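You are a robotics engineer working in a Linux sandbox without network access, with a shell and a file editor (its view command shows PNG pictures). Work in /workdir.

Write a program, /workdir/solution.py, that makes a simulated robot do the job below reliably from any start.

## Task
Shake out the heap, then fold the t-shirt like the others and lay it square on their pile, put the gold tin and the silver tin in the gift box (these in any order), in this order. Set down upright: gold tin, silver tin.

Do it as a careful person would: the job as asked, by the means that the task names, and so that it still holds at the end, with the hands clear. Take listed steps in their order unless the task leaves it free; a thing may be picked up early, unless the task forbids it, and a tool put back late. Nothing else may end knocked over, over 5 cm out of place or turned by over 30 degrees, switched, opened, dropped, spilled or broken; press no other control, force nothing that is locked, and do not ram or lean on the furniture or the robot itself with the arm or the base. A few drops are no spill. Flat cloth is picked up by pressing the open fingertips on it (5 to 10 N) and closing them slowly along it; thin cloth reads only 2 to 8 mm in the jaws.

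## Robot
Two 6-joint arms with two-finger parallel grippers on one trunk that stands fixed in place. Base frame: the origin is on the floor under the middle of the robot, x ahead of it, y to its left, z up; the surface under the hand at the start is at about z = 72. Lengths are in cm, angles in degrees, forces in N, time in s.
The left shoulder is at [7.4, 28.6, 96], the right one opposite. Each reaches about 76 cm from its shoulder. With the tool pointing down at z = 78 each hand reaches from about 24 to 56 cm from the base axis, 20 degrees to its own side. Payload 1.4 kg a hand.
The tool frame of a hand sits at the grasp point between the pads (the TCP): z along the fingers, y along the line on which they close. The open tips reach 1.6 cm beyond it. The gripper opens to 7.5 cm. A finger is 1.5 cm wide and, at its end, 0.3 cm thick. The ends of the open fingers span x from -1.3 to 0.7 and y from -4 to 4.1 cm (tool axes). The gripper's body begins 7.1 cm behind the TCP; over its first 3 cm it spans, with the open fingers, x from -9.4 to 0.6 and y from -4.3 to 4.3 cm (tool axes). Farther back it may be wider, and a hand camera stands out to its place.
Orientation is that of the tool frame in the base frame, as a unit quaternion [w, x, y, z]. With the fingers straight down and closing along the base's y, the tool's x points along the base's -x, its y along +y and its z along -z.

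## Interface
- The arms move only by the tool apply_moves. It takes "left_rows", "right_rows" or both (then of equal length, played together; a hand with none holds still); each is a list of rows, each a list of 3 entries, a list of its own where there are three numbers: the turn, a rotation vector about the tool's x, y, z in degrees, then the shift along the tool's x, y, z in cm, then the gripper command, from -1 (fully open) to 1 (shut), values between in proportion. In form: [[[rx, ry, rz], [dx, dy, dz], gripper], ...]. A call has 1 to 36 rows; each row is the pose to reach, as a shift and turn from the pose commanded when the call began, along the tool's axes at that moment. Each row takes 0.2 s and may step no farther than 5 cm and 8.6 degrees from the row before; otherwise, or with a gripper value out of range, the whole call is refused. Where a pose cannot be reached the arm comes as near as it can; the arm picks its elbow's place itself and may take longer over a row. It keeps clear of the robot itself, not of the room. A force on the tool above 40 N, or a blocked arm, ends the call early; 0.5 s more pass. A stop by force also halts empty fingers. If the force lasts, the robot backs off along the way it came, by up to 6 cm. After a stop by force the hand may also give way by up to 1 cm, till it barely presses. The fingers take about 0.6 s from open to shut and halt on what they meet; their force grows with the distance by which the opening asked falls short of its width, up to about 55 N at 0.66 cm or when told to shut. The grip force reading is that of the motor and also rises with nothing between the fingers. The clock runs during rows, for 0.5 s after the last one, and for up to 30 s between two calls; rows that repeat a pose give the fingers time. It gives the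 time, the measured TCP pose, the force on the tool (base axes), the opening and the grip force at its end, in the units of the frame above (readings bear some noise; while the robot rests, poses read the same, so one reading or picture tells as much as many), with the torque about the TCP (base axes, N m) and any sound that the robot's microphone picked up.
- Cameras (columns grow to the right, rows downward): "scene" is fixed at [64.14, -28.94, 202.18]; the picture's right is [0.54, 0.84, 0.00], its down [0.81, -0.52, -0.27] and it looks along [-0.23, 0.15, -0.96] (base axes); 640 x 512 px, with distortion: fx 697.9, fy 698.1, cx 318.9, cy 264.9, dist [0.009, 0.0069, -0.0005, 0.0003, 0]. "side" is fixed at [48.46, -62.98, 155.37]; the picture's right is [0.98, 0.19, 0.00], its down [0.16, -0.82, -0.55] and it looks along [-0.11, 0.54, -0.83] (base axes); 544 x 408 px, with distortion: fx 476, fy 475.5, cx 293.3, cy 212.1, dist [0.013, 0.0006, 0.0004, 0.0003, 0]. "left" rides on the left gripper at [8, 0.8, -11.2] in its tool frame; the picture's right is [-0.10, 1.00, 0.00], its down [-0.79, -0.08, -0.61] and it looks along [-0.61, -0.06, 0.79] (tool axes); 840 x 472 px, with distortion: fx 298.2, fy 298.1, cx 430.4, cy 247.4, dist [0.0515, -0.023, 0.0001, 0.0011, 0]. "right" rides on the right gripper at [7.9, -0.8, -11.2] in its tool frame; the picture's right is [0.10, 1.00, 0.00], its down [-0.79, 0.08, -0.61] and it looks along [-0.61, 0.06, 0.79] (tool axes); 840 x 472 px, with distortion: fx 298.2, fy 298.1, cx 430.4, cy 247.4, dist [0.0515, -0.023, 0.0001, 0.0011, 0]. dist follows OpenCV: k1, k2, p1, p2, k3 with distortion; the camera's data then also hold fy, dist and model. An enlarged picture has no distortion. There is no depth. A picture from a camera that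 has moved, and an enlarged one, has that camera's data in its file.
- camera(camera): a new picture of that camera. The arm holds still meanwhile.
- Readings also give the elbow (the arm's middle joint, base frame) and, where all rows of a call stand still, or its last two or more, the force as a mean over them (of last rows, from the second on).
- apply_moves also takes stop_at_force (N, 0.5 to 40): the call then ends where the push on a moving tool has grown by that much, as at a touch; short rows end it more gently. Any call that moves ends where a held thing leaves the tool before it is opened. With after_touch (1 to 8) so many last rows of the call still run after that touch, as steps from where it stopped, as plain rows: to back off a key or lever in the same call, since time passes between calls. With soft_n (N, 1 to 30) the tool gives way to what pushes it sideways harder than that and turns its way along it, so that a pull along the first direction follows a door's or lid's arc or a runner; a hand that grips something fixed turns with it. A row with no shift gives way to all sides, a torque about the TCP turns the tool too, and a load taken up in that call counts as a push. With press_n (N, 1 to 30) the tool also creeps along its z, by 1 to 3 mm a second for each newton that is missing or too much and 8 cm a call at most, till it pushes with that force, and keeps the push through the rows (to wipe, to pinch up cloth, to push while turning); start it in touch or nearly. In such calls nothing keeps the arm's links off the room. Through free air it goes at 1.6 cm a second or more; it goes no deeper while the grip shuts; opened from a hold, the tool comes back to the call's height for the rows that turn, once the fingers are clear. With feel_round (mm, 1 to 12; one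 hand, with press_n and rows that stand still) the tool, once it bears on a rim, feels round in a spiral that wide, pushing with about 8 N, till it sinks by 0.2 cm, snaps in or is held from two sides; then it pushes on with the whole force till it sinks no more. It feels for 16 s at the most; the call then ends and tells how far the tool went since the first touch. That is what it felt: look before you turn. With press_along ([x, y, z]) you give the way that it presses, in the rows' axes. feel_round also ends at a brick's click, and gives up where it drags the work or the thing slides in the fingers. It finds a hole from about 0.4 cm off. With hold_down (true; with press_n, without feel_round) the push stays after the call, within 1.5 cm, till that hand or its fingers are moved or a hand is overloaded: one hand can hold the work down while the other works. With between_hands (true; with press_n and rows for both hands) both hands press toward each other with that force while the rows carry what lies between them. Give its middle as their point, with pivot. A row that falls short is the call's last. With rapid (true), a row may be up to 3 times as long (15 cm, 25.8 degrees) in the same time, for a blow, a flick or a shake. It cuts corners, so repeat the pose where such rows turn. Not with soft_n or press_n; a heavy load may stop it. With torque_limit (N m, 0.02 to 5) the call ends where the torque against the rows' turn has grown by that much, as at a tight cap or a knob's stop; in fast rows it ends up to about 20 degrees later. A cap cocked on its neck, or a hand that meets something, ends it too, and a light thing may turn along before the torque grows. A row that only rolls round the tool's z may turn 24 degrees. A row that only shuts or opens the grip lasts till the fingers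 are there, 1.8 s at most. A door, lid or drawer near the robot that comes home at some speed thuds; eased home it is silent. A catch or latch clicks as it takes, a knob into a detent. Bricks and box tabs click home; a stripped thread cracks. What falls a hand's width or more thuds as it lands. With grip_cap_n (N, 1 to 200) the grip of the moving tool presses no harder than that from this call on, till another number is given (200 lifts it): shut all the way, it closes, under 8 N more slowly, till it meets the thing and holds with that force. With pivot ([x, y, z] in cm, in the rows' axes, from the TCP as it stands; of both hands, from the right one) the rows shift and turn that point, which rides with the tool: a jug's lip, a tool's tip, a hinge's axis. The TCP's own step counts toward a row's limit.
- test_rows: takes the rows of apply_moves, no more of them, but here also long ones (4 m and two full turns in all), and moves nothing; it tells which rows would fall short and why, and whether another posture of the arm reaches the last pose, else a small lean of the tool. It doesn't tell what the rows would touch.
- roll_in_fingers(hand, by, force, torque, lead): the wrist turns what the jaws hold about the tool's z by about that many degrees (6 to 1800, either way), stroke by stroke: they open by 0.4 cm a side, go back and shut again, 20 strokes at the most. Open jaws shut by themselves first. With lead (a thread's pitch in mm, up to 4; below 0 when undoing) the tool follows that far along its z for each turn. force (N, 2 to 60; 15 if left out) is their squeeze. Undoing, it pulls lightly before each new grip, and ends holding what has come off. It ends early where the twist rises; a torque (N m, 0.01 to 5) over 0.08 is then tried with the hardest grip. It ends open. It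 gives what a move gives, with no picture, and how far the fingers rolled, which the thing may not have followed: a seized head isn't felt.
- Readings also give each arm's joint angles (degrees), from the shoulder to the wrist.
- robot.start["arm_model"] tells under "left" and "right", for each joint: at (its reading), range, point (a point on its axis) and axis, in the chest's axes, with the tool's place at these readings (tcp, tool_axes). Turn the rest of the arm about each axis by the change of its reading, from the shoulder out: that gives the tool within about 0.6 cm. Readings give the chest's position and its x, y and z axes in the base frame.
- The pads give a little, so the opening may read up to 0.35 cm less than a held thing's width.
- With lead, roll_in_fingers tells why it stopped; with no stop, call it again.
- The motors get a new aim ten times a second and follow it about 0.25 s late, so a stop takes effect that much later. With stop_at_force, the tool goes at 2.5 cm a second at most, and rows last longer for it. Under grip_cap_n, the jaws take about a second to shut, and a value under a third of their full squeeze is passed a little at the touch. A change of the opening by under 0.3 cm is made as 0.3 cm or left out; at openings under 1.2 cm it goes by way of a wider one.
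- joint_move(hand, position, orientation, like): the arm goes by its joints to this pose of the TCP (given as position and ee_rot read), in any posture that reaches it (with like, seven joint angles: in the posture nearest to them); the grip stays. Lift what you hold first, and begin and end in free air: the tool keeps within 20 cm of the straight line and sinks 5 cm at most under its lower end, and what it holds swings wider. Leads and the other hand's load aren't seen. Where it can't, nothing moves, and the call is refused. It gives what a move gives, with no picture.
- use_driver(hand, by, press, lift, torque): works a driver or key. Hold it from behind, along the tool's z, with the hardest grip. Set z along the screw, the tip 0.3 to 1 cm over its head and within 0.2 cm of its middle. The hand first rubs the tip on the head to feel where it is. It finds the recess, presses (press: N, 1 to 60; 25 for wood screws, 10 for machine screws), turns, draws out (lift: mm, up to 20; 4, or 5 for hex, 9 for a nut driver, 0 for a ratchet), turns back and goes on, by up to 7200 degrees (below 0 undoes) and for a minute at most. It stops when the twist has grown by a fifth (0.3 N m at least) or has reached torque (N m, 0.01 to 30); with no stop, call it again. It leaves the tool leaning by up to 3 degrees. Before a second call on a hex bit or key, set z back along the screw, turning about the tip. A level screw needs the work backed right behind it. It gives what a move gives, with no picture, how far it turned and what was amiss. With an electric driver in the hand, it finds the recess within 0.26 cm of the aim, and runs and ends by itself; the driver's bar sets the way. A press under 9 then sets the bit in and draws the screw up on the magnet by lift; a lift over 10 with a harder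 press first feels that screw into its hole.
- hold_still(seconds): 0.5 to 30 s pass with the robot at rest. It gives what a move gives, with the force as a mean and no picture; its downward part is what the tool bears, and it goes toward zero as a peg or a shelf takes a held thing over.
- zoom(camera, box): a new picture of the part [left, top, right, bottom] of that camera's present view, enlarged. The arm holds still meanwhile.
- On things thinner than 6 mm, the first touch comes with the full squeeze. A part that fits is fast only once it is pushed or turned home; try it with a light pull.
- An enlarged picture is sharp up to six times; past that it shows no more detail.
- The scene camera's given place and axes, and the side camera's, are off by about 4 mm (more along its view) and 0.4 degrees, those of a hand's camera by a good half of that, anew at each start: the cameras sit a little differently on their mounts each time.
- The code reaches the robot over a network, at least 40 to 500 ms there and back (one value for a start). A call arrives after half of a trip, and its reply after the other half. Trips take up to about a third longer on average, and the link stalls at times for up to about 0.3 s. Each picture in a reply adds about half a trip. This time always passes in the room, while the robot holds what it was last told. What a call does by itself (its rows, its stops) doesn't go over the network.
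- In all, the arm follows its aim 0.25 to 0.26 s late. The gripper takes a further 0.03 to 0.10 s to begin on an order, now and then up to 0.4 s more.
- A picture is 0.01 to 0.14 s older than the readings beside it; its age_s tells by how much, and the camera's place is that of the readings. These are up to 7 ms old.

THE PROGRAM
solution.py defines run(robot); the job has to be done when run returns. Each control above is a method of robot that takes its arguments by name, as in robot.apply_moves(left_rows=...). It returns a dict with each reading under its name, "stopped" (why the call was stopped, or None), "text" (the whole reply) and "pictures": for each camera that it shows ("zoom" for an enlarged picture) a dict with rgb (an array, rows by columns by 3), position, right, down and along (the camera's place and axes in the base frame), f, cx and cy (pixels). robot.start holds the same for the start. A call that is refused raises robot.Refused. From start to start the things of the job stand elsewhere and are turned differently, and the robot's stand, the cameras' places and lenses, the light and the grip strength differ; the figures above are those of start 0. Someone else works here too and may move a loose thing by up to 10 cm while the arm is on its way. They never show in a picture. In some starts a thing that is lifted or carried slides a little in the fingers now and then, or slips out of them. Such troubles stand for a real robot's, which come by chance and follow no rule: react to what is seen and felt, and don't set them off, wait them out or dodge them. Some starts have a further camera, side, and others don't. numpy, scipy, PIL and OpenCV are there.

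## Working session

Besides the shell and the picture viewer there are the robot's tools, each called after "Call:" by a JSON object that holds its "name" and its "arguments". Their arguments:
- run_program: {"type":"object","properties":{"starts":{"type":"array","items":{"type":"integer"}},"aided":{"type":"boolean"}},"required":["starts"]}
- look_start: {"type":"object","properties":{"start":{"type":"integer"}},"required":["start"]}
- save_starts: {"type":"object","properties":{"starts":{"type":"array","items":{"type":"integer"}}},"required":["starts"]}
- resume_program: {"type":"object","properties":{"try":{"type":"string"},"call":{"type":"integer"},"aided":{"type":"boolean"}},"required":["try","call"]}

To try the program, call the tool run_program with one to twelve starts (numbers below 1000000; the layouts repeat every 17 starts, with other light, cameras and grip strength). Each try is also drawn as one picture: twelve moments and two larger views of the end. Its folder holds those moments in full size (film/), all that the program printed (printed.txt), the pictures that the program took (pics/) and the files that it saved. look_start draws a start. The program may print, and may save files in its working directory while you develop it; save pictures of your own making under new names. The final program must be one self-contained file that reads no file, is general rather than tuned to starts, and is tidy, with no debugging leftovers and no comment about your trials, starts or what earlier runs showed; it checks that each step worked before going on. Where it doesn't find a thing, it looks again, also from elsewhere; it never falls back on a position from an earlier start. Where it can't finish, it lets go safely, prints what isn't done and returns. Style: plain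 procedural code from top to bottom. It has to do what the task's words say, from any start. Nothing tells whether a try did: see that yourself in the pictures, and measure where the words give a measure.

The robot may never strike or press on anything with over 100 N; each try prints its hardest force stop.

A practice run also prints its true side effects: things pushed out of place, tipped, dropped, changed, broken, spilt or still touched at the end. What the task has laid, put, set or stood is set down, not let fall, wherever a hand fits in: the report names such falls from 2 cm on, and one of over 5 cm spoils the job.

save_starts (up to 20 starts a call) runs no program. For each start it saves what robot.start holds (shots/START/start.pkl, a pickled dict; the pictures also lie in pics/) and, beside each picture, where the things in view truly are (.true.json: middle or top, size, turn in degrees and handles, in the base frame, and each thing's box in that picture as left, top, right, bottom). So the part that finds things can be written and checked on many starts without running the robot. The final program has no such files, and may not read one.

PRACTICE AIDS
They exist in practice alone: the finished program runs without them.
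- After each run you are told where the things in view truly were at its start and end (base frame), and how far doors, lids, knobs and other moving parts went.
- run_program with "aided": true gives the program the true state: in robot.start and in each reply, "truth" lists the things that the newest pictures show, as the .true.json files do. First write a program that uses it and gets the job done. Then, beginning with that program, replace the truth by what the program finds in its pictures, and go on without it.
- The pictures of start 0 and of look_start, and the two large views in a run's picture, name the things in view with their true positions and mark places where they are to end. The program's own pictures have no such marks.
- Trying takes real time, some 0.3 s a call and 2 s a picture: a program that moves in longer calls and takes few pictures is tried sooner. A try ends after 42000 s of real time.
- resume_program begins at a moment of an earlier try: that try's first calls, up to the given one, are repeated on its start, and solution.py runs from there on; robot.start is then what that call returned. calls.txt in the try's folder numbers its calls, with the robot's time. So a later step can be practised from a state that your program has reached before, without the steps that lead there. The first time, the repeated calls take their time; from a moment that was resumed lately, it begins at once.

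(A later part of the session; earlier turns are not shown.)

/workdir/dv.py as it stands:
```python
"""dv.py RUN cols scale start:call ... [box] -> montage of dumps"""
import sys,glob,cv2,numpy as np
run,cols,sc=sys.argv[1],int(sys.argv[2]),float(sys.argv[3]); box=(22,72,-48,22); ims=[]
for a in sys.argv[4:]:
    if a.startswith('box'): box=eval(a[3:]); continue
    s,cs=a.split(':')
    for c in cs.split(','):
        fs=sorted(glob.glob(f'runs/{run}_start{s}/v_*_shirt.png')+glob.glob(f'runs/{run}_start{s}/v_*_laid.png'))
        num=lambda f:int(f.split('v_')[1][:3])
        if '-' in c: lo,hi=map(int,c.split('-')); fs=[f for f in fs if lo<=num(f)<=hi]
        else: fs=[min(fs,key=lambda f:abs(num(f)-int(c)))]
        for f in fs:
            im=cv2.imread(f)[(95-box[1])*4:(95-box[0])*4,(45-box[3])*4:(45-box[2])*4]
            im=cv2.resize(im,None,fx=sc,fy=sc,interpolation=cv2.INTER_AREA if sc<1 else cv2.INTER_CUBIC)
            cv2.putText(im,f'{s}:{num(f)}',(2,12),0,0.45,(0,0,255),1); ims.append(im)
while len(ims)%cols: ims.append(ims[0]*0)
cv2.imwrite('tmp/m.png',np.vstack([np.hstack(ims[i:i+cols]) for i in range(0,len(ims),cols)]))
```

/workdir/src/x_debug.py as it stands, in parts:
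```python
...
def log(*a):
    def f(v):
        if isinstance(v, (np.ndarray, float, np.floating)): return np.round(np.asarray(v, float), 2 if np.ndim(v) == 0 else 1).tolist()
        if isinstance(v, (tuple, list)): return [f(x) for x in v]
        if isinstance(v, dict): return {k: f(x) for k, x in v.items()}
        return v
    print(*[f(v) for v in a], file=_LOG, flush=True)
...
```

Call:
{"name": "run_program", "arguments": {"starts": [1,2,3,5,6,9,11,14,8,12,28], "aided": true}}

```text
start 1: the program ran to its end; ended at 476 s after 229 calls; force stops 0; side effects: promo tee is still touched; picture: runs/038_start1/film.png
truly, at the start (base frame, cm): teal promo t-shirt middle [45.2, -38.9, 75.5], its own corners (two of the hem, then the upper outer ends) [[39.1, -41.4, 72.1], [44.2, -36.6, 72.1], [56.0, -39.9, 72.1], [47.5, -42.8, 72.1]], the middle of its top edge [46.7, -41.1, 79.6], 17% lying open; gold tin middle [34.0, 5.5, 75.3], turned -102.0 degrees; gift box top [46.5, -1.0, 72.8], turned -102.0 degrees; silver tin middle [32.5, -1.8, 75.3], turned -102.0 degrees; gift tray middle [40.6, 0.3, 72.5], turned -102.0 degrees; gift box middle [46.5, -1.0, 74.9], turned -102.0 degrees; barcode reader clear key middle [31.6, 28.8, 76.3], slid to -0.0 (shut 0.0, open 0.2); barcode reader middle [34.0, 29.0, 74.2], turned -30.0 degrees; barcode reader power key middle [33.0, 31.2, 76.3], slid to -0.0 (shut 0.0, open 0.2)
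truly, at the end (base frame, cm): teal promo t-shirt middle [50.1, -11.6, 114.0], its own corners (two of the hem, then the upper outer ends) [[46.8, 14.4, 116.0], [46.0, 2.3, 110.6], [45.2, -35.4, 119.1], [53.5, -4.6, 93.6]], the middle of its top edge [54.4, -28.9, 108.6], 24% lying open; gift box top [78.2, 31.1, 72.8], turned -94.0 degrees; silver tin middle [64.4, 28.4, 75.3], turned -94.0 degrees
truly, parts that move: barcode reader clear key slides from 0 (shut) to 2 (open) mm: -0 at the start, -0 to -0 on the way, -0 at the end; barcode reader power key slides from 0 (shut) to 2 (open) mm: -0 at the start, -0 to -0 on the way, -0 at the end
Not done: time

start 2: the program ran to its end; ended at 459 s after 203 calls; force stops 0; side effects: promo tee is still touched; picture: runs/038_start2/film.png
truly, at the start (base frame, cm): teal promo t-shirt middle [46.3, -32.1, 75.6], its own corners (two of the hem, then the upper outer ends) [[45.9, -39.5, 72.2], [44.2, -30.9, 74.0], [56.4, -30.6, 72.1], [38.6, -37.5, 72.1]], the middle of its top edge [51.1, -22.8, 72.3], 17% lying open; gold tin middle [34.3, 10.2, 75.3], turned -102.0 degrees; gift box top [46.7, 3.7, 72.8], turned -102.0 degrees; silver tin middle [32.7, 3.0, 75.3], turned -102.0 degrees; barcode reader power key middle [33.0, 36.2, 76.3], slid to -0.0 (shut 0.0, open 0.2); barcode reader clear key middle [31.6, 33.8, 76.3], slid to -0.0 (shut 0.0, open 0.2); gift tray middle [40.9, 5.0, 72.5], turned -102.0 degrees; barcode reader middle [34.0, 34.0, 74.2], turned -30.0 degrees; gift box middle [46.7, 3.7, 74.9], turned -102.0 degrees; strawberry wafer pack middle [52.0, 48.5, 73.1], turned -86.0 degrees
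truly, at the end (base frame, cm): teal promo t-shirt middle [41.5, -15.1, 73.6], its own corners (two of the hem, then the upper outer ends) [[43.9, -3.0, 72.2], [40.0, -12.7, 72.2], [43.0, -40.0, 75.1], [43.4, 6.8, 72.8]], the middle of its top edge [51.2, -19.6, 72.2], 37% lying open; folded teal t-shirt middle [46.5, -59.9, 75.7], turned -110.0 degrees; folded teal t-shirt middle [46.0, -60.1, 77.8], turned -111.0 degrees; folded teal t-shirt middle [45.8, -60.1, 73.6], turned -113.0 degrees; t-shirt board middle [46.0, -60.2, 72.3], turned -111.0 degrees; barcode reader middle [34.0, 34.0, 74.2], turned -30.0 degrees; barcode reader clear key middle [31.6, 33.8, 76.3], slid to -0.0 (shut 0.0, open 0.2); barcode reader power key middle [33.0, 36.2, 76.3], slid to -0.0 (shut 0.0, open 0.2); gift tray middle [73.3, 35.4, 72.5], turned -94.0 degrees; strawberry wafer pack middle [52.0, 48.5, 73.1], turned -86.0 degrees
truly, parts that move: barcode reader power key slides from 0 (shut) to 2 (open) mm: -0 at the start, -0 to -0 on the way, -0 at the end; barcode reader clear key slides from 0 (shut) to 2 (open) mm: -0 at the start, -0 to -0 on the way, -0 at the end
Not done: time

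start 3: the program ran to its end; ended at 416 s after 221 calls; force stops 0; side effects: promo board was pushed out of place; promo tee is still touched; picture: runs/038_start3/film.png
truly, at the start (base frame, cm): teal promo t-shirt middle [45.2, -33.9, 75.5], its own corners (two of the hem, then the upper outer ends) [[39.1, -36.4, 72.1], [44.2, -31.6, 72.1], [56.0, -34.9, 72.1], [47.5, -37.8, 72.1]], the middle of its top edge [46.7, -36.1, 79.6], 17% lying open; gold tin middle [33.2, 9.6, 75.3], turned -88.0 degrees; gift box top [46.8, 6.4, 72.8], turned -88.0 degrees; silver tin middle [33.4, 2.2, 75.3], turned -88.0 degrees; gift tray middle [40.8, 6.2, 72.5], turned -88.0 degrees; gift box middle [46.8, 6.4, 74.9], turned -88.0 degrees; barcode reader clear key middle [31.6, 33.8, 76.3], slid to -0.0 (shut 0.0, open 0.2); barcode reader middle [34.0, 34.0, 74.2], turned -30.0 degrees; barcode reader power key middle [33.0, 36.2, 76.3], slid to -0.0 (shut 0.0, open 0.2)
truly, at the end (base frame, cm): teal promo t-shirt middle [42.1, 0.8, 73.2], its own corners (two of the hem, then the upper outer ends) [[46.9, -9.2, 72.1], [35.6, -12.3, 72.8], [33.2, -6.0, 73.4], [41.4, -1.2, 72.9]], the middle of its top edge [47.2, -11.0, 73.1], 32% lying open; gold tin middle [66.8, 39.6, 75.3], turned -91.0 degrees; silver tin middle [66.6, 32.2, 75.3], turned -91.0 degrees; folded teal t-shirt middle [46.4, -39.3, 77.8], turned -148.0 degrees; folded teal t-shirt middle [47.0, -39.4, 75.7], turned -147.0 degrees; folded teal t-shirt middle [46.2, -39.3, 73.6], turned -150.0 degrees; t-shirt board middle [46.3, -39.2, 72.3], turned -149.0 degrees; barcode reader clear key middle [31.6, 33.8, 76.3], slid to -0.0 (shut 0.0, open 0.2); barcode reader middle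 [34.0, 34.0, 74.2], turned -30.0 degrees; barcode reader power key middle [33.0, 36.2, 76.3], slid to -0.0 (shut 0.0, open 0.2)
truly, parts that move: barcode reader clear key slides from 0 (shut) to 2 (open) mm: -0 at the start, -0 to -0 on the way, -0 at the end; barcode reader power key slides from 0 (shut) to 2 (open) mm: -0 at the start, -0 to -0 on the way, -0 at the end
Not done: time

start 5: the program ran to its end; ended at 446 s after 228 calls; force stops 0; side effects: promo tee is still touched; picture: runs/038_start5/film.png
truly, at the start (base frame, cm): teal promo t-shirt middle [50.2, -28.9, 75.5], its own corners (two of the hem, then the upper outer ends) [[44.1, -31.4, 72.1], [49.2, -26.6, 72.1], [61.0, -29.9, 72.1], [52.5, -32.8, 72.1]], the middle of its top edge [51.7, -31.1, 79.6], 17% lying open; gold tin middle [39.6, 11.5, 75.3], turned -79.0 degrees; gift box top [53.5, 10.4, 72.8], turned -79.0 degrees; silver tin middle [41.0, 4.3, 75.3], turned -79.0 degrees; barcode reader clear key middle [36.6, 38.8, 76.3], slid to -0.0 (shut 0.0, open 0.2); barcode reader power key middle [38.0, 41.2, 76.3], slid to -0.0 (shut 0.0, open 0.2); barcode reader middle [39.0, 39.0, 74.2], turned -30.0 degrees; gift tray middle [47.6, 9.3, 72.5], turned -79.0 degrees; strawberry wafer pack middle [57.0, 53.5, 73.1], turned -86.0 degrees; gift box middle [53.5, 10.4, 74.9], turned -79.0 degrees
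truly, at the end (base frame, cm): teal promo t-shirt middle [43.9, 7.1, 107.4], its own corners (two of the hem, then the upper outer ends) [[47.0, 0.3, 87.5], [50.1, 8.0, 106.6], [43.6, 12.3, 113.2], [39.4, 5.6, 84.6]], the middle of its top edge [45.3, 14.8, 103.1], 9% lying open; gold tin middle [64.8, 37.2, 75.3], turned -88.0 degrees; gift box top [78.4, 34.0, 72.8], turned -88.0 degrees; silver tin middle [65.0, 29.8, 75.3], turned -88.0 degrees; barcode reader clear key middle [36.6, 38.8, 76.3], slid to -0.0 (shut 0.0, open 0.2); barcode reader power key middle [38.0, 41.2, 76.3], slid to -0.0 (shut 0.0, open 0.2); barcode reader middle [39.0, 39.0, 74.2], turned -30.0 degrees; strawberry wafer pack middle [57.0, 53.5, 73.1], turned -86.0 degrees
truly, parts that move: barcode reader clear key slides from 0 (shut) to 2 (open) mm: -0 at the start, -0 to -0 on the way, -0 at the end; barcode reader power key slides from 0 (shut) to 2 (open) mm: -0 at the start, -0 to -0 on the way, -0 at the end; left full carton flap turns from 0 (shut) to 190 (open) degrees: 243 at the start, 243 to 243 on the way, 243 at the end
Not done: time

start 6: the program ran to its end; ended at 455 s after 214 calls; force stops 0; side effects: gift tray was pushed out of place; promo tee is still touched; picture: runs/038_start6/film.png
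truly, at the start (base frame, cm): teal promo t-shirt middle [52.7, -37.9, 75.6], its own corners (two of the hem, then the upper outer ends) [[53.1, -30.6, 72.3], [54.8, -39.1, 74.0], [42.6, -39.5, 72.1], [60.4, -32.5, 72.1]], the middle of its top edge [47.9, -47.2, 72.3], 16% lying open; gold tin middle [36.8, 6.5, 75.3], turned -94.0 degrees; gift box top [50.0, 1.8, 72.8], turned -94.0 degrees; silver tin middle [36.3, -0.9, 75.3], turned -94.0 degrees; gift tray middle [44.1, 2.3, 72.5], turned -94.0 degrees; gift box middle [50.0, 1.8, 74.9], turned -94.0 degrees; barcode reader clear key middle [36.6, 28.8, 76.3], slid to -0.0 (shut 0.0, open 0.2); barcode reader middle [39.0, 29.0, 74.2], turned -30.0 degrees; barcode reader power key middle [38.0, 31.2, 76.3], slid to -0.0 (shut 0.0, open 0.2)
truly, at the end (base frame, cm): teal promo t-shirt middle [49.5, -15.0, 72.8], its own corners (two of the hem, then the upper outer ends) [[45.8, -34.1, 72.9], [29.3, -9.8, 73.1], [46.0, 1.9, 74.7], [48.8, -27.8, 73.9]], the middle of its top edge [39.2, -15.7, 72.6], 51% lying open; gold tin middle [66.4, 25.9, 75.3], turned -94.0 degrees; gift box top [79.7, 21.2, 72.8], turned -94.0 degrees; silver tin middle [65.8, 18.5, 75.3], turned -94.0 degrees; barcode reader power key middle [38.0, 31.2, 76.3], slid to -0.0 (shut 0.0, open 0.2); barcode reader clear key middle [36.6, 28.8, 76.3], slid to -0.0 (shut 0.0, open 0.2); barcode reader middle [39.0, 29.0, 74.2], turned -30.0 degrees; folded teal t-shirt middle [50.4, -67.1, 75.7], turned -79.0 degrees; folded teal t-shirt middle [50.0, -67.8, 73.6], turned -82.0 degrees; t-shirt board middle [49.8, -68.3, 72.3], turned -80.0 degrees; folded teal t-shirt middle [49.8, -68.2, 77.8], turned -80.0 degrees; strawberry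 wafer pack middle [57.0, 43.5, 73.1], turned -86.0 degrees
truly, parts that move: barcode reader clear key slides from 0 (shut) to 2 (open) mm: -0 at the start, -0 to -0 on the way, -0 at the end; barcode reader power key slides from 0 (shut) to 2 (open) mm: -0 at the start, -0 to -0 on the way, -0 at the end
Not done: time

start 9: the program ran to its end; ended at 456 s after 220 calls; force stops 0; side effects: promo board was pushed out of place; gift tray was pushed out of place; promo tee is still touched; picture: runs/038_start9/film.png
truly, at the start (base frame, cm): teal promo t-shirt middle [40.2, -33.9, 75.5], its own corners (two of the hem, then the upper outer ends) [[34.1, -36.4, 72.1], [39.2, -31.6, 72.1], [51.0, -34.9, 72.1], [42.5, -37.8, 72.1]], the middle of its top edge [41.7, -36.1, 79.6], 17% lying open; gold tin middle [27.5, 11.6, 75.3], turned -81.0 degrees; gift box top [41.5, 10.0, 72.8], turned -81.0 degrees; silver tin middle [28.7, 4.3, 75.3], turned -81.0 degrees; barcode reader power key middle [28.0, 36.2, 76.3], slid to -0.0 (shut 0.0, open 0.2); barcode reader clear key middle [26.6, 33.8, 76.3], slid to -0.0 (shut 0.0, open 0.2); barcode reader middle [29.0, 34.0, 74.2], turned -30.0 degrees; strawberry wafer pack middle [47.0, 48.5, 73.1], turned -86.0 degrees; gift box middle [41.5, 10.0, 74.9], turned -81.0 degrees; gift tray middle [35.5, 9.1, 72.5], turned -81.0 degrees
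truly, at the end (base frame, cm): teal promo t-shirt middle [44.3, -43.0, 97.2], its own corners (two of the hem, then the upper outer ends) [[38.4, -49.0, 87.6], [46.0, -45.0, 106.3], [45.5, -47.3, 103.3], [43.3, -47.9, 79.9]], the middle of its top edge [44.3, -51.2, 108.2], 10% lying open; folded teal t-shirt middle [43.8, -34.2, 77.8], turned -154.0 degrees; folded teal t-shirt middle [44.4, -34.4, 75.7], turned -153.0 degrees; folded teal t-shirt middle [43.6, -34.2, 73.6], turned -155.0 degrees; strawberry wafer multipack middle [75.1, -70.6, 97.7], turned 87.0 degrees; t-shirt board middle [43.7, -34.1, 72.3], turned -154.0 degrees
truly, parts that move: barcode reader power key slides from 0 (shut) to 2 (open) mm: -0 at the start, -0 to -0 on the way, -0 at the end; barcode reader clear key slides from 0 (shut) to 2 (open) mm: -0 at the start, -0 to -0 on the way, -0 at the end; cardboard liner flap turns from 0 (shut) to 93 (open) degrees: 93 at the start, 93 to 93 on the way, 93 at the end
Not done: a move was cut short

start 11: the program ran to its end; ended at 456 s after 220 calls; force stops 0; side effects: promo board was pushed out of place; promo tee is still touched; picture: runs/038_start11/film.png
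truly, at the start (base frame, cm): teal promo t-shirt middle [56.3, -47.1, 75.6], its own corners (two of the hem, then the upper outer ends) [[55.9, -54.5, 72.3], [54.2, -45.9, 74.0], [66.4, -45.6, 72.1], [48.6, -52.5, 72.1]], the middle of its top edge [61.1, -37.8, 72.3], 17% lying open; gold tin middle [42.8, -5.8, 75.3], turned -90.0 degrees; gift box top [56.3, -9.4, 72.8], turned -90.0 degrees; silver tin middle [42.8, -13.2, 75.3], turned -90.0 degrees; barcode reader clear key middle [41.6, 18.8, 76.3], slid to -0.0 (shut 0.0, open 0.2); barcode reader power key middle [43.0, 21.2, 76.3], slid to -0.0 (shut 0.0, open 0.2); barcode reader middle [44.0, 19.0, 74.2], turned -30.0 degrees; gift tray middle [50.3, -9.5, 72.5], turned -90.0 degrees; gift box middle [56.3, -9.4, 74.9], turned -90.0 degrees
truly, at the end (base frame, cm): teal promo t-shirt middle [39.3, -38.6, 100.2], its own corners (two of the hem, then the upper outer ends) [[33.0, -38.0, 78.4], [31.6, -36.8, 94.2], [38.1, -42.5, 105.6], [44.8, -45.7, 79.7]], the middle of its top edge [46.4, -48.8, 107.6], 10% lying open; gold tin middle [61.7, 16.4, 75.3], turned -92.0 degrees; gift box top [75.1, 12.1, 72.8], turned -92.0 degrees; silver tin middle [61.4, 9.0, 75.3], turned -92.0 degrees; folded teal t-shirt middle [46.2, -38.7, 77.8], turned -147.0 degrees; folded teal t-shirt middle [46.8, -38.8, 75.7], turned -145.0 degrees; folded teal t-shirt middle [46.0, -38.7, 73.6], turned -148.0 degrees; t-shirt board middle [46.0, -38.4, 72.3], turned -147.0 degrees
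truly, parts that move: barcode reader clear key slides from 0 (shut) to 2 (open) mm: -0 at the start, -0 to -0 on the way, -0 at the end; barcode reader power key slides from 0 (shut) to 2 (open) mm: -0 at the start, -0 to -0 on the way, -0 at the end
Not done: a move was cut short

start 14: the program ran to its end; ended at 439 s after 214 calls; force stops 0; side effects: promo tee is still touched; picture: runs/038_start14/film.png
truly, at the start (base frame, cm): teal promo t-shirt middle [48.8, -36.1, 75.5], its own corners (two of the hem, then the upper outer ends) [[54.9, -33.7, 72.1], [49.8, -38.4, 72.1], [38.0, -35.1, 72.1], [46.4, -32.2, 72.1]], the middle of its top edge [47.3, -34.0, 79.7], 17% lying open; gold tin middle [34.7, 2.9, 75.3], turned -76.0 degrees; gift box top [48.7, 2.6, 72.8], turned -76.0 degrees; silver tin middle [36.5, -4.3, 75.3], turned -76.0 degrees; barcode reader clear key middle [31.6, 28.8, 76.3], slid to -0.0 (shut 0.0, open 0.2); barcode reader power key middle [33.0, 31.2, 76.3], slid to -0.0 (shut 0.0, open 0.2); barcode reader middle [34.0, 29.0, 74.2], turned -30.0 degrees; gift tray middle [42.9, 1.1, 72.5], turned -76.0 degrees; gift box middle [48.7, 2.6, 74.9], turned -76.0 degrees; strawberry wafer pack middle [52.0, 43.5, 73.1], turned -86.0 degrees
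truly, at the end (base frame, cm): teal promo t-shirt middle [33.9, -9.1, 76.5], its own corners (two of the hem, then the upper outer ends) [[52.8, 9.0, 72.2], [52.8, -24.6, 72.4], [28.5, -35.6, 81.1], [26.7, 16.3, 80.1]], the middle of its top edge [23.9, -10.3, 75.9], 61% lying open; gold tin middle [66.2, 36.5, 75.3], turned -91.0 degrees; gift box top [79.6, 32.7, 72.8], turned -91.0 degrees; silver tin middle [66.1, 29.1, 75.3], turned -91.0 degrees; barcode reader clear key middle [31.6, 28.8, 76.3], slid to -0.0 (shut 0.0, open 0.2); barcode reader middle [34.0, 29.0, 74.2], turned -30.0 degrees; barcode reader power key middle [33.0, 31.2, 76.3], slid to -0.0 (shut 0.0, open 0.2); strawberry wafer pack middle [52.0, 43.5, 73.1], turned -86.0 degrees; folded teal t-shirt middle [44.6, -73.1, 75.7], turned -96.0 degrees; folded teal t-shirt middle [44.1, -73.0, 77.8], turned -97.0 degrees; folded teal t-shirt middle [44.0, -73.8, 73.6], turned -99.0 degrees; t-shirt board middle [44.1, -73.1, 72.3], turned -98.0 degrees
truly, parts that move: barcode reader clear key slides from 0 (shut) to 2 (open) mm: -0 at the start, -0 to -0 on the way, -0 at the end; barcode reader power key slides from 0 (shut) to 2 (open) mm: -0 at the start, -0 to -0 on the way, -0 at the end
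Not done: time

start 8: the program ran to its end; ended at 391 s after 228 calls; force stops 1, the hardest at 40 N; side effects: gift tray was pushed out of place; picture: runs/038_start8/film.png
truly, at the start (base frame, cm): teal promo t-shirt middle [52.7, -47.9, 75.6], its own corners (two of the hem, then the upper outer ends) [[53.1, -40.6, 72.3], [54.8, -49.1, 74.0], [42.6, -49.5, 72.1], [60.4, -42.5, 72.1]], the middle of its top edge [47.9, -57.2, 72.3], 16% lying open; gold tin middle [37.7, -3.2, 75.3], turned -84.0 degrees; gift box top [51.5, -5.5, 72.8], turned -84.0 degrees; silver tin middle [38.5, -10.6, 75.3], turned -84.0 degrees; barcode reader power key middle [38.0, 21.2, 76.3], slid to -0.0 (shut 0.0, open 0.2); barcode reader clear key middle [36.6, 18.8, 76.3], slid to -0.0 (shut 0.0, open 0.2); barcode reader middle [39.0, 19.0, 74.2], turned -30.0 degrees; strawberry wafer pack middle [57.0, 33.5, 73.1], turned -86.0 degrees; gift tray middle [45.5, -6.1, 72.5], turned -84.0 degrees
truly, at the end (base frame, cm): teal promo t-shirt middle [46.2, 1.3, 75.1], its own corners (two of the hem, then the upper outer ends) [[41.8, -7.1, 72.2], [45.6, 1.1, 73.7], [51.1, -5.2, 72.1], [42.5, 0.8, 72.1]], the middle of its top edge [53.7, -1.0, 72.8], 14% lying open; gold tin middle [63.7, 15.4, 75.3], turned -95.0 degrees; gift box top [76.8, 10.7, 72.8], turned -95.0 degrees; silver tin middle [63.1, 8.1, 75.3], turned -95.0 degrees; folded teal t-shirt middle [47.2, -82.3, 77.8], turned -106.0 degrees; folded teal t-shirt middle [47.7, -82.5, 75.7], turned -105.0 degrees; folded teal t-shirt middle [47.0, -82.8, 73.6], turned -107.0 degrees; t-shirt board middle [47.1, -82.3, 72.3], turned -106.0 degrees; barcode reader power key middle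 [38.0, 21.2, 76.3], slid to -0.0 (shut 0.0, open 0.2); barcode reader clear key middle [36.6, 18.8, 76.3], slid to -0.0 (shut 0.0, open 0.2); barcode reader middle [39.0, 19.0, 74.2], turned -30.0 degrees; strawberry wafer pack middle [57.0, 33.5, 73.1], turned -86.0 degrees
truly, parts that move: barcode reader power key slides from 0 (shut) to 2 (open) mm: -0 at the start, -0 to -0 on the way, -0 at the end; barcode reader clear key slides from 0 (shut) to 2 (open) mm: -0 at the start, -0 to -0 on the way, -0 at the end
Not done: the board with the pile did not get to its place

start 12: the program ran to its end; ended at 365 s after 199 calls; force stops 0; side effects: none; picture: runs/038_start12/film.png
truly, at the start (base frame, cm): teal promo t-shirt middle [43.8, -41.1, 75.5], its own corners (two of the hem, then the upper outer ends) [[49.9, -38.7, 72.1], [44.8, -43.4, 72.1], [33.0, -40.1, 72.1], [41.4, -37.2, 72.1]], the middle of its top edge [42.3, -39.0, 79.7], 17% lying open; gold tin middle [30.7, 0.1, 75.3], turned -111.0 degrees; gift box top [42.0, -8.2, 72.8], turned -111.0 degrees; silver tin middle [28.0, -6.8, 75.3], turned -111.0 degrees; barcode reader clear key middle [26.6, 23.8, 76.3], slid to -0.0 (shut 0.0, open 0.2); gift tray middle [36.4, -6.1, 72.5], turned -111.0 degrees; barcode reader power key middle [28.0, 26.2, 76.3], slid to -0.0 (shut 0.0, open 0.2); barcode reader middle [29.0, 24.0, 74.2], turned -30.0 degrees; gift box middle [42.0, -8.2, 74.9], turned -111.0 degrees
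truly, at the end (base frame, cm): teal promo t-shirt middle [47.4, -31.8, 75.0], its own corners (two of the hem, then the upper outer ends) [[42.3, -32.0, 72.3], [50.9, -34.8, 72.2], [50.7, -36.6, 72.2], [50.8, -35.5, 72.5]], the middle of its top edge [41.2, -39.5, 73.5], 17% lying open; gold tin middle [44.7, -3.4, 75.7], turned -114.0 degrees; gift box top [42.1, -5.1, 72.8], turned -96.0 degrees; silver tin middle [39.8, -7.1, 75.7], turned -108.0 degrees; barcode reader power key middle [28.0, 26.2, 76.3], slid to -0.0 (shut 0.0, open 0.2); barcode reader clear key middle [26.6, 23.8, 76.3], slid to -0.0 (shut 0.0, open 0.2); barcode reader middle [29.0, 24.0, 74.2], turned -30.0 degrees; strawberry wafer pack middle [45.6, 38.3, 73.1], turned -96.0 degrees; folded teal t-shirt middle [40.1, -78.9, 77.8], turned -117.0 degrees; folded teal t-shirt middle [40.7, -78.4, 75.7], turned -116.0 degrees; folded teal t-shirt middle [39.9, -78.5, 73.6], turned -118.0 degrees; t-shirt board middle [39.9, -78.9, 72.3], turned -117.0 degrees
truly, parts that move: barcode reader clear key slides from 0 (shut) to 2 (open) mm: -0 at the start, -0 to -0 on the way, -0 at the end; barcode reader power key slides from 0 (shut) to 2 (open) mm: -0 at the start, -0 to -0 on the way, -0 at the end

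start 28: the program ran to its end; ended at 436 s after 279 calls; force stops 0; side effects: none; picture: runs/038_start28/film.png
truly, at the start (base frame, cm): teal promo t-shirt middle [56.3, -47.1, 75.6], its own corners (two of the hem, then the upper outer ends) [[55.9, -54.5, 72.3], [54.2, -45.9, 74.0], [66.4, -45.6, 72.1], [48.6, -52.5, 72.1]], the middle of its top edge [61.1, -37.8, 72.3], 17% lying open; gold tin middle [42.8, -5.8, 75.3], turned -90.0 degrees; gift box top [56.3, -9.4, 72.8], turned -90.0 degrees; silver tin middle [42.8, -13.2, 75.3], turned -90.0 degrees; barcode reader clear key middle [41.6, 18.8, 76.3], slid to -0.0 (shut 0.0, open 0.2); barcode reader power key middle [43.0, 21.2, 76.3], slid to -0.0 (shut 0.0, open 0.2); barcode reader middle [44.0, 19.0, 74.2], turned -30.0 degrees; gift tray middle [50.3, -9.5, 72.5], turned -90.0 degrees; gift box middle [56.3, -9.4, 74.9], turned -90.0 degrees
truly, at the end (base frame, cm): teal promo t-shirt middle [48.2, 0.0, 75.2], its own corners (two of the hem, then the upper outer ends) [[53.5, -0.4, 72.1], [48.0, -2.7, 75.7], [47.8, 5.8, 72.1], [53.6, -5.5, 72.1]], the middle of its top edge [43.4, 4.2, 72.2], 14% lying open; gold tin middle [64.0, 14.3, 75.3], turned -92.0 degrees; gift box top [77.4, 10.1, 72.8], turned -92.0 degrees; silver tin middle [63.7, 6.9, 75.3], turned -92.0 degrees; folded teal t-shirt middle [57.6, -77.2, 77.8], turned -91.0 degrees; folded teal t-shirt middle [58.1, -76.7, 75.7], turned -90.0 degrees; folded teal t-shirt middle [57.4, -77.5, 73.6], turned -92.0 degrees; t-shirt board middle [57.3, -77.3, 72.3], turned -91.0 degrees; barcode reader power key middle [43.0, 21.2, 76.3], slid to -0.0 (shut 0.0, open 0.2); barcode reader clear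 key middle [41.6, 18.8, 76.3], slid to -0.0 (shut 0.0, open 0.2); barcode reader middle [44.0, 19.0, 74.2], turned -30.0 degrees; strawberry wafer pack middle [62.0, 33.5, 73.1], turned -86.0 degrees
truly, parts that move: barcode reader clear key slides from 0 (shut) to 2 (open) mm: -0 at the start, -0 to -0 on the way, -0 at the end; barcode reader power key slides from 0 (shut) to 2 (open) mm: -0 at the start, -0 to -0 on the way, -0 at the end
Not done: the board with the pile did not get to its place
```

```bash
cd /workdir; cat > ev.sh <<'EOF'
#!/bin/bash
# ev.sh RUN starts... : one line of events per start
r=$1; shift
for s in "$@"; do echo -n "== $s: "; awk '/^[0-9]+ /{n=$1} /^(strip|LAID|collar|TROUBLE|swap|HALF|side line|packet|pile |CHECK)/{print n, $0}' runs/${r}_start$s/log.txt | tr -d "',[]" | sed -E 's/([0-9])\.[0-9]+/\1/g; s/held //; s/tip //; s/strip/st/; s/LAID/L/; s/TROUBLE/!!/; s/the //g' | cut -c1-70 | paste -sd'|' | cut -c1-${W:-900}; done
EOF
chmod +x ev.sh; ./ev.sh 038 1 2 3 5 6 9 11 14
```

```text
== 1: 31 st 43 S2:19 H0:6|41 st 46 H0:3 S2:6|53 L 48 S2:4 H0:3|71 L 49 S2:4 S3:3|89 L 32 H1:2 H0:3|89 collar 65 -8 0|96 HALF 43 -7 177 33 21 23 22|108 HALF 60 -0 17 35 22 2 22|108 !! fold across shirt is crooked|118 st 49 S3:2 H1:4|128 st 47 H1:3 S3:1|140 L 53 S3:2 H1:3|157 L 52 S3:2 S2:3|175 L 32 H0:4 H1:3|175 collar 63 -13 1|180 swap H0:3|187 swap H1:2|196 L 32 H1:1 H0:3|196 collar 63 -8 39|201 L 32 H1:1 H0:3|201 collar 63 -8 28|201 !! shirt did not open out|209 st 50 H0:3 S2:9|219 st 46 S2:7 H0:6
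== 2: 35 st 20 H1:9 S2:1|45 st 48 S2:2 H0:0|56 L 51 H0:2 S2:2|72 L 48 S3:8 S2:2|89 L 32 H0:3 H1:2|89 collar 60 -11 54|94 swap H0:2|101 swap H1:2|109 L 32 H1:2 H0:3|109 collar 61 -10 48|113 L 32 H1:2 H0:3|113 collar 61 -10 53|113 !! shirt did not open out|121 st 49 H0:5 S2:5|131 st 45 S2:4 S3:1|143 L 47 S3:1 S2:4|160 L 32 H0:2 H1:3|160 collar 62 -13 75|164 L 32 H0:2 H1:3|164 collar 61 -11 75|168 L 32 H0:2 H1:3|168 collar 62 -11 43|173 swap H0:0|180 swap H1:1|184 !! shirt did not open out|192 st 50 H0:1 S2:1|202 st 47 S2:3 S3:1
== 3: 37 st 30 S2:13 H0:1|48 st 49 H0:3 S2:1|60 L 54 S2:1 H0:3|77 L 51 S2:1 S3:2|95 L 32 H1:3 H0:3|95 collar 61 -10 4|103 HALF 39 -9 184 30 23 23 23|116 HALF 59 -5 21 32 22 23 21|116 side line 55 5 37 -1 56 -5
== 5: 32 st 29 S2:18 H0:1|42 st 46 H0:2 S3:12|53 L 48 S3:19 H0:2|68 L 53 S2:3 H0:2|84 L 52 S2:3 S3:3|101 L 32 H1:3 H0:3|101 collar 61 -10 1|108 HALF 40 -9 185 35 24 23 23|120 HALF 60 -5 14 35 22 5 23|120 !! fold across shirt is crooked|130 st 51 S3:3 S2:2|140 st 51 S2:2 H0:3|151 L 53 H0:3 S2:2|168 L 52 S3:3 S2:2|185 L 32 H0:4 H1:3|185 collar 62 -10 0|190 swap H0:2|196 swap H1:1|204 L 32 H1:4 H0:1|204 collar 64 -8 0|211 HALF 44 -5 171 30 19 21 23|211 !! fold across shirt is crooked|221 st 42 H0:2 S3:6
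== 6: 32 st 29 S2:10 S3:1|42 st 48 S3:3 H1:3|53 L 52 H1:2 S3:3|69 L 52 S2:3 S3:2|86 L 32 H1:2 H0:3|86 collar 63 -11 9|93 HALF 41 -12 180 34 22 23 25|105 HALF 60 -6 13 35 24 2 22|105 !! fold across shirt is crooked|115 st 51 S3:1 H1:1|125 st 48 H1:2 S3:2|137 L 54 S3:2 H1:2|152 L 49 S3:2 S2:3|169 L 32 H0:3 H1:5|169 collar 63 -13 14|174 swap H0:1|181 swap H1:1|189 L 32 H1:3 H0:2|189 collar 64 -10 7|196 HALF 44 -7 171 31 22 22 22|208 HALF 58 -7 24 34 24 2 26|208 !! fold across shirt is crooked
== 9: 37 st 31 S2:13 H0:0|48 st 44 H0:2 S3:9|60 L 45 S2:13 H0:2|76 L 53 S2:3 H0:2|93 L 51 S2:3 S3:3|111 L 32 H1:3 H0:3|111 collar 62 -10 0|119 HALF 41 -9 180 34 22 23 22|132 HALF 60 -5 16 33 22 25 22|132 side line 57 4 38 -1 56 -6|207 pile 43 -33 -68 0 {left: 39 -26 right: 44 -33}|209 packet 34 -5 -150 22 32 6
== 11: 32 st 26 H1:9 S2:1|42 st 44 S2:1 H0:7|53 L 46 H0:11 S2:1|67 L 36 H0:10 H1:2|82 L 40 S2:9 H1:2|97 L 40 S2:7 S3:10|115 L 32 H1:3 H0:1|115 collar 63 -17 0|122 HALF 42 -16 176 33 22 23 24|134 HALF 60 -12 13 35 23 23 22|134 side line 58 -2 39 -7 58 -13|209 pile 46 -38 -59 0 {left: 43 -47 right: 45 -37}|210 packet 37 -11 -153 19 35 -0
== 14: 32 st 39 S2:13 H0:1|42 st 47 H0:2 S2:2|54 L 52 S2:2 H0:2|70 L 43 S2:2 S3:9|88 L 32 H1:3 H0:3|88 collar 57 -13 9|95 HALF 36 -12 178 39 21 22 18|95 !! fold across shirt is crooked|105 st 49 S3:3 S2:1|115 st 51 S2:1 H0:2|125 L 53 H0:2 S2:1|142 L 52 S3:3 S2:2|160 L 32 H0:3 H1:3|160 collar 60 -13 1|165 swap H0:2|172 swap H1:2|181 L 32 H1:2 H0:5|181 collar 61 -10 36|186 L 32 H1:2 H0:4|186 collar 61 -8 31|186 !! shirt did not open out|194 st 49 H0:4 S2:2|204 st 47 S2:1 S3:3
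```

```bash
cd /workdir; python3 dv.py 038 5 0.9 1:89,96,108,196,201 3:95,103,116,140,216 5:101,108,120,204,211 6:86,93,105,196,208 9:111,119,132,155,209 11:115,122,134,157,210
```

```text
(no output)
```

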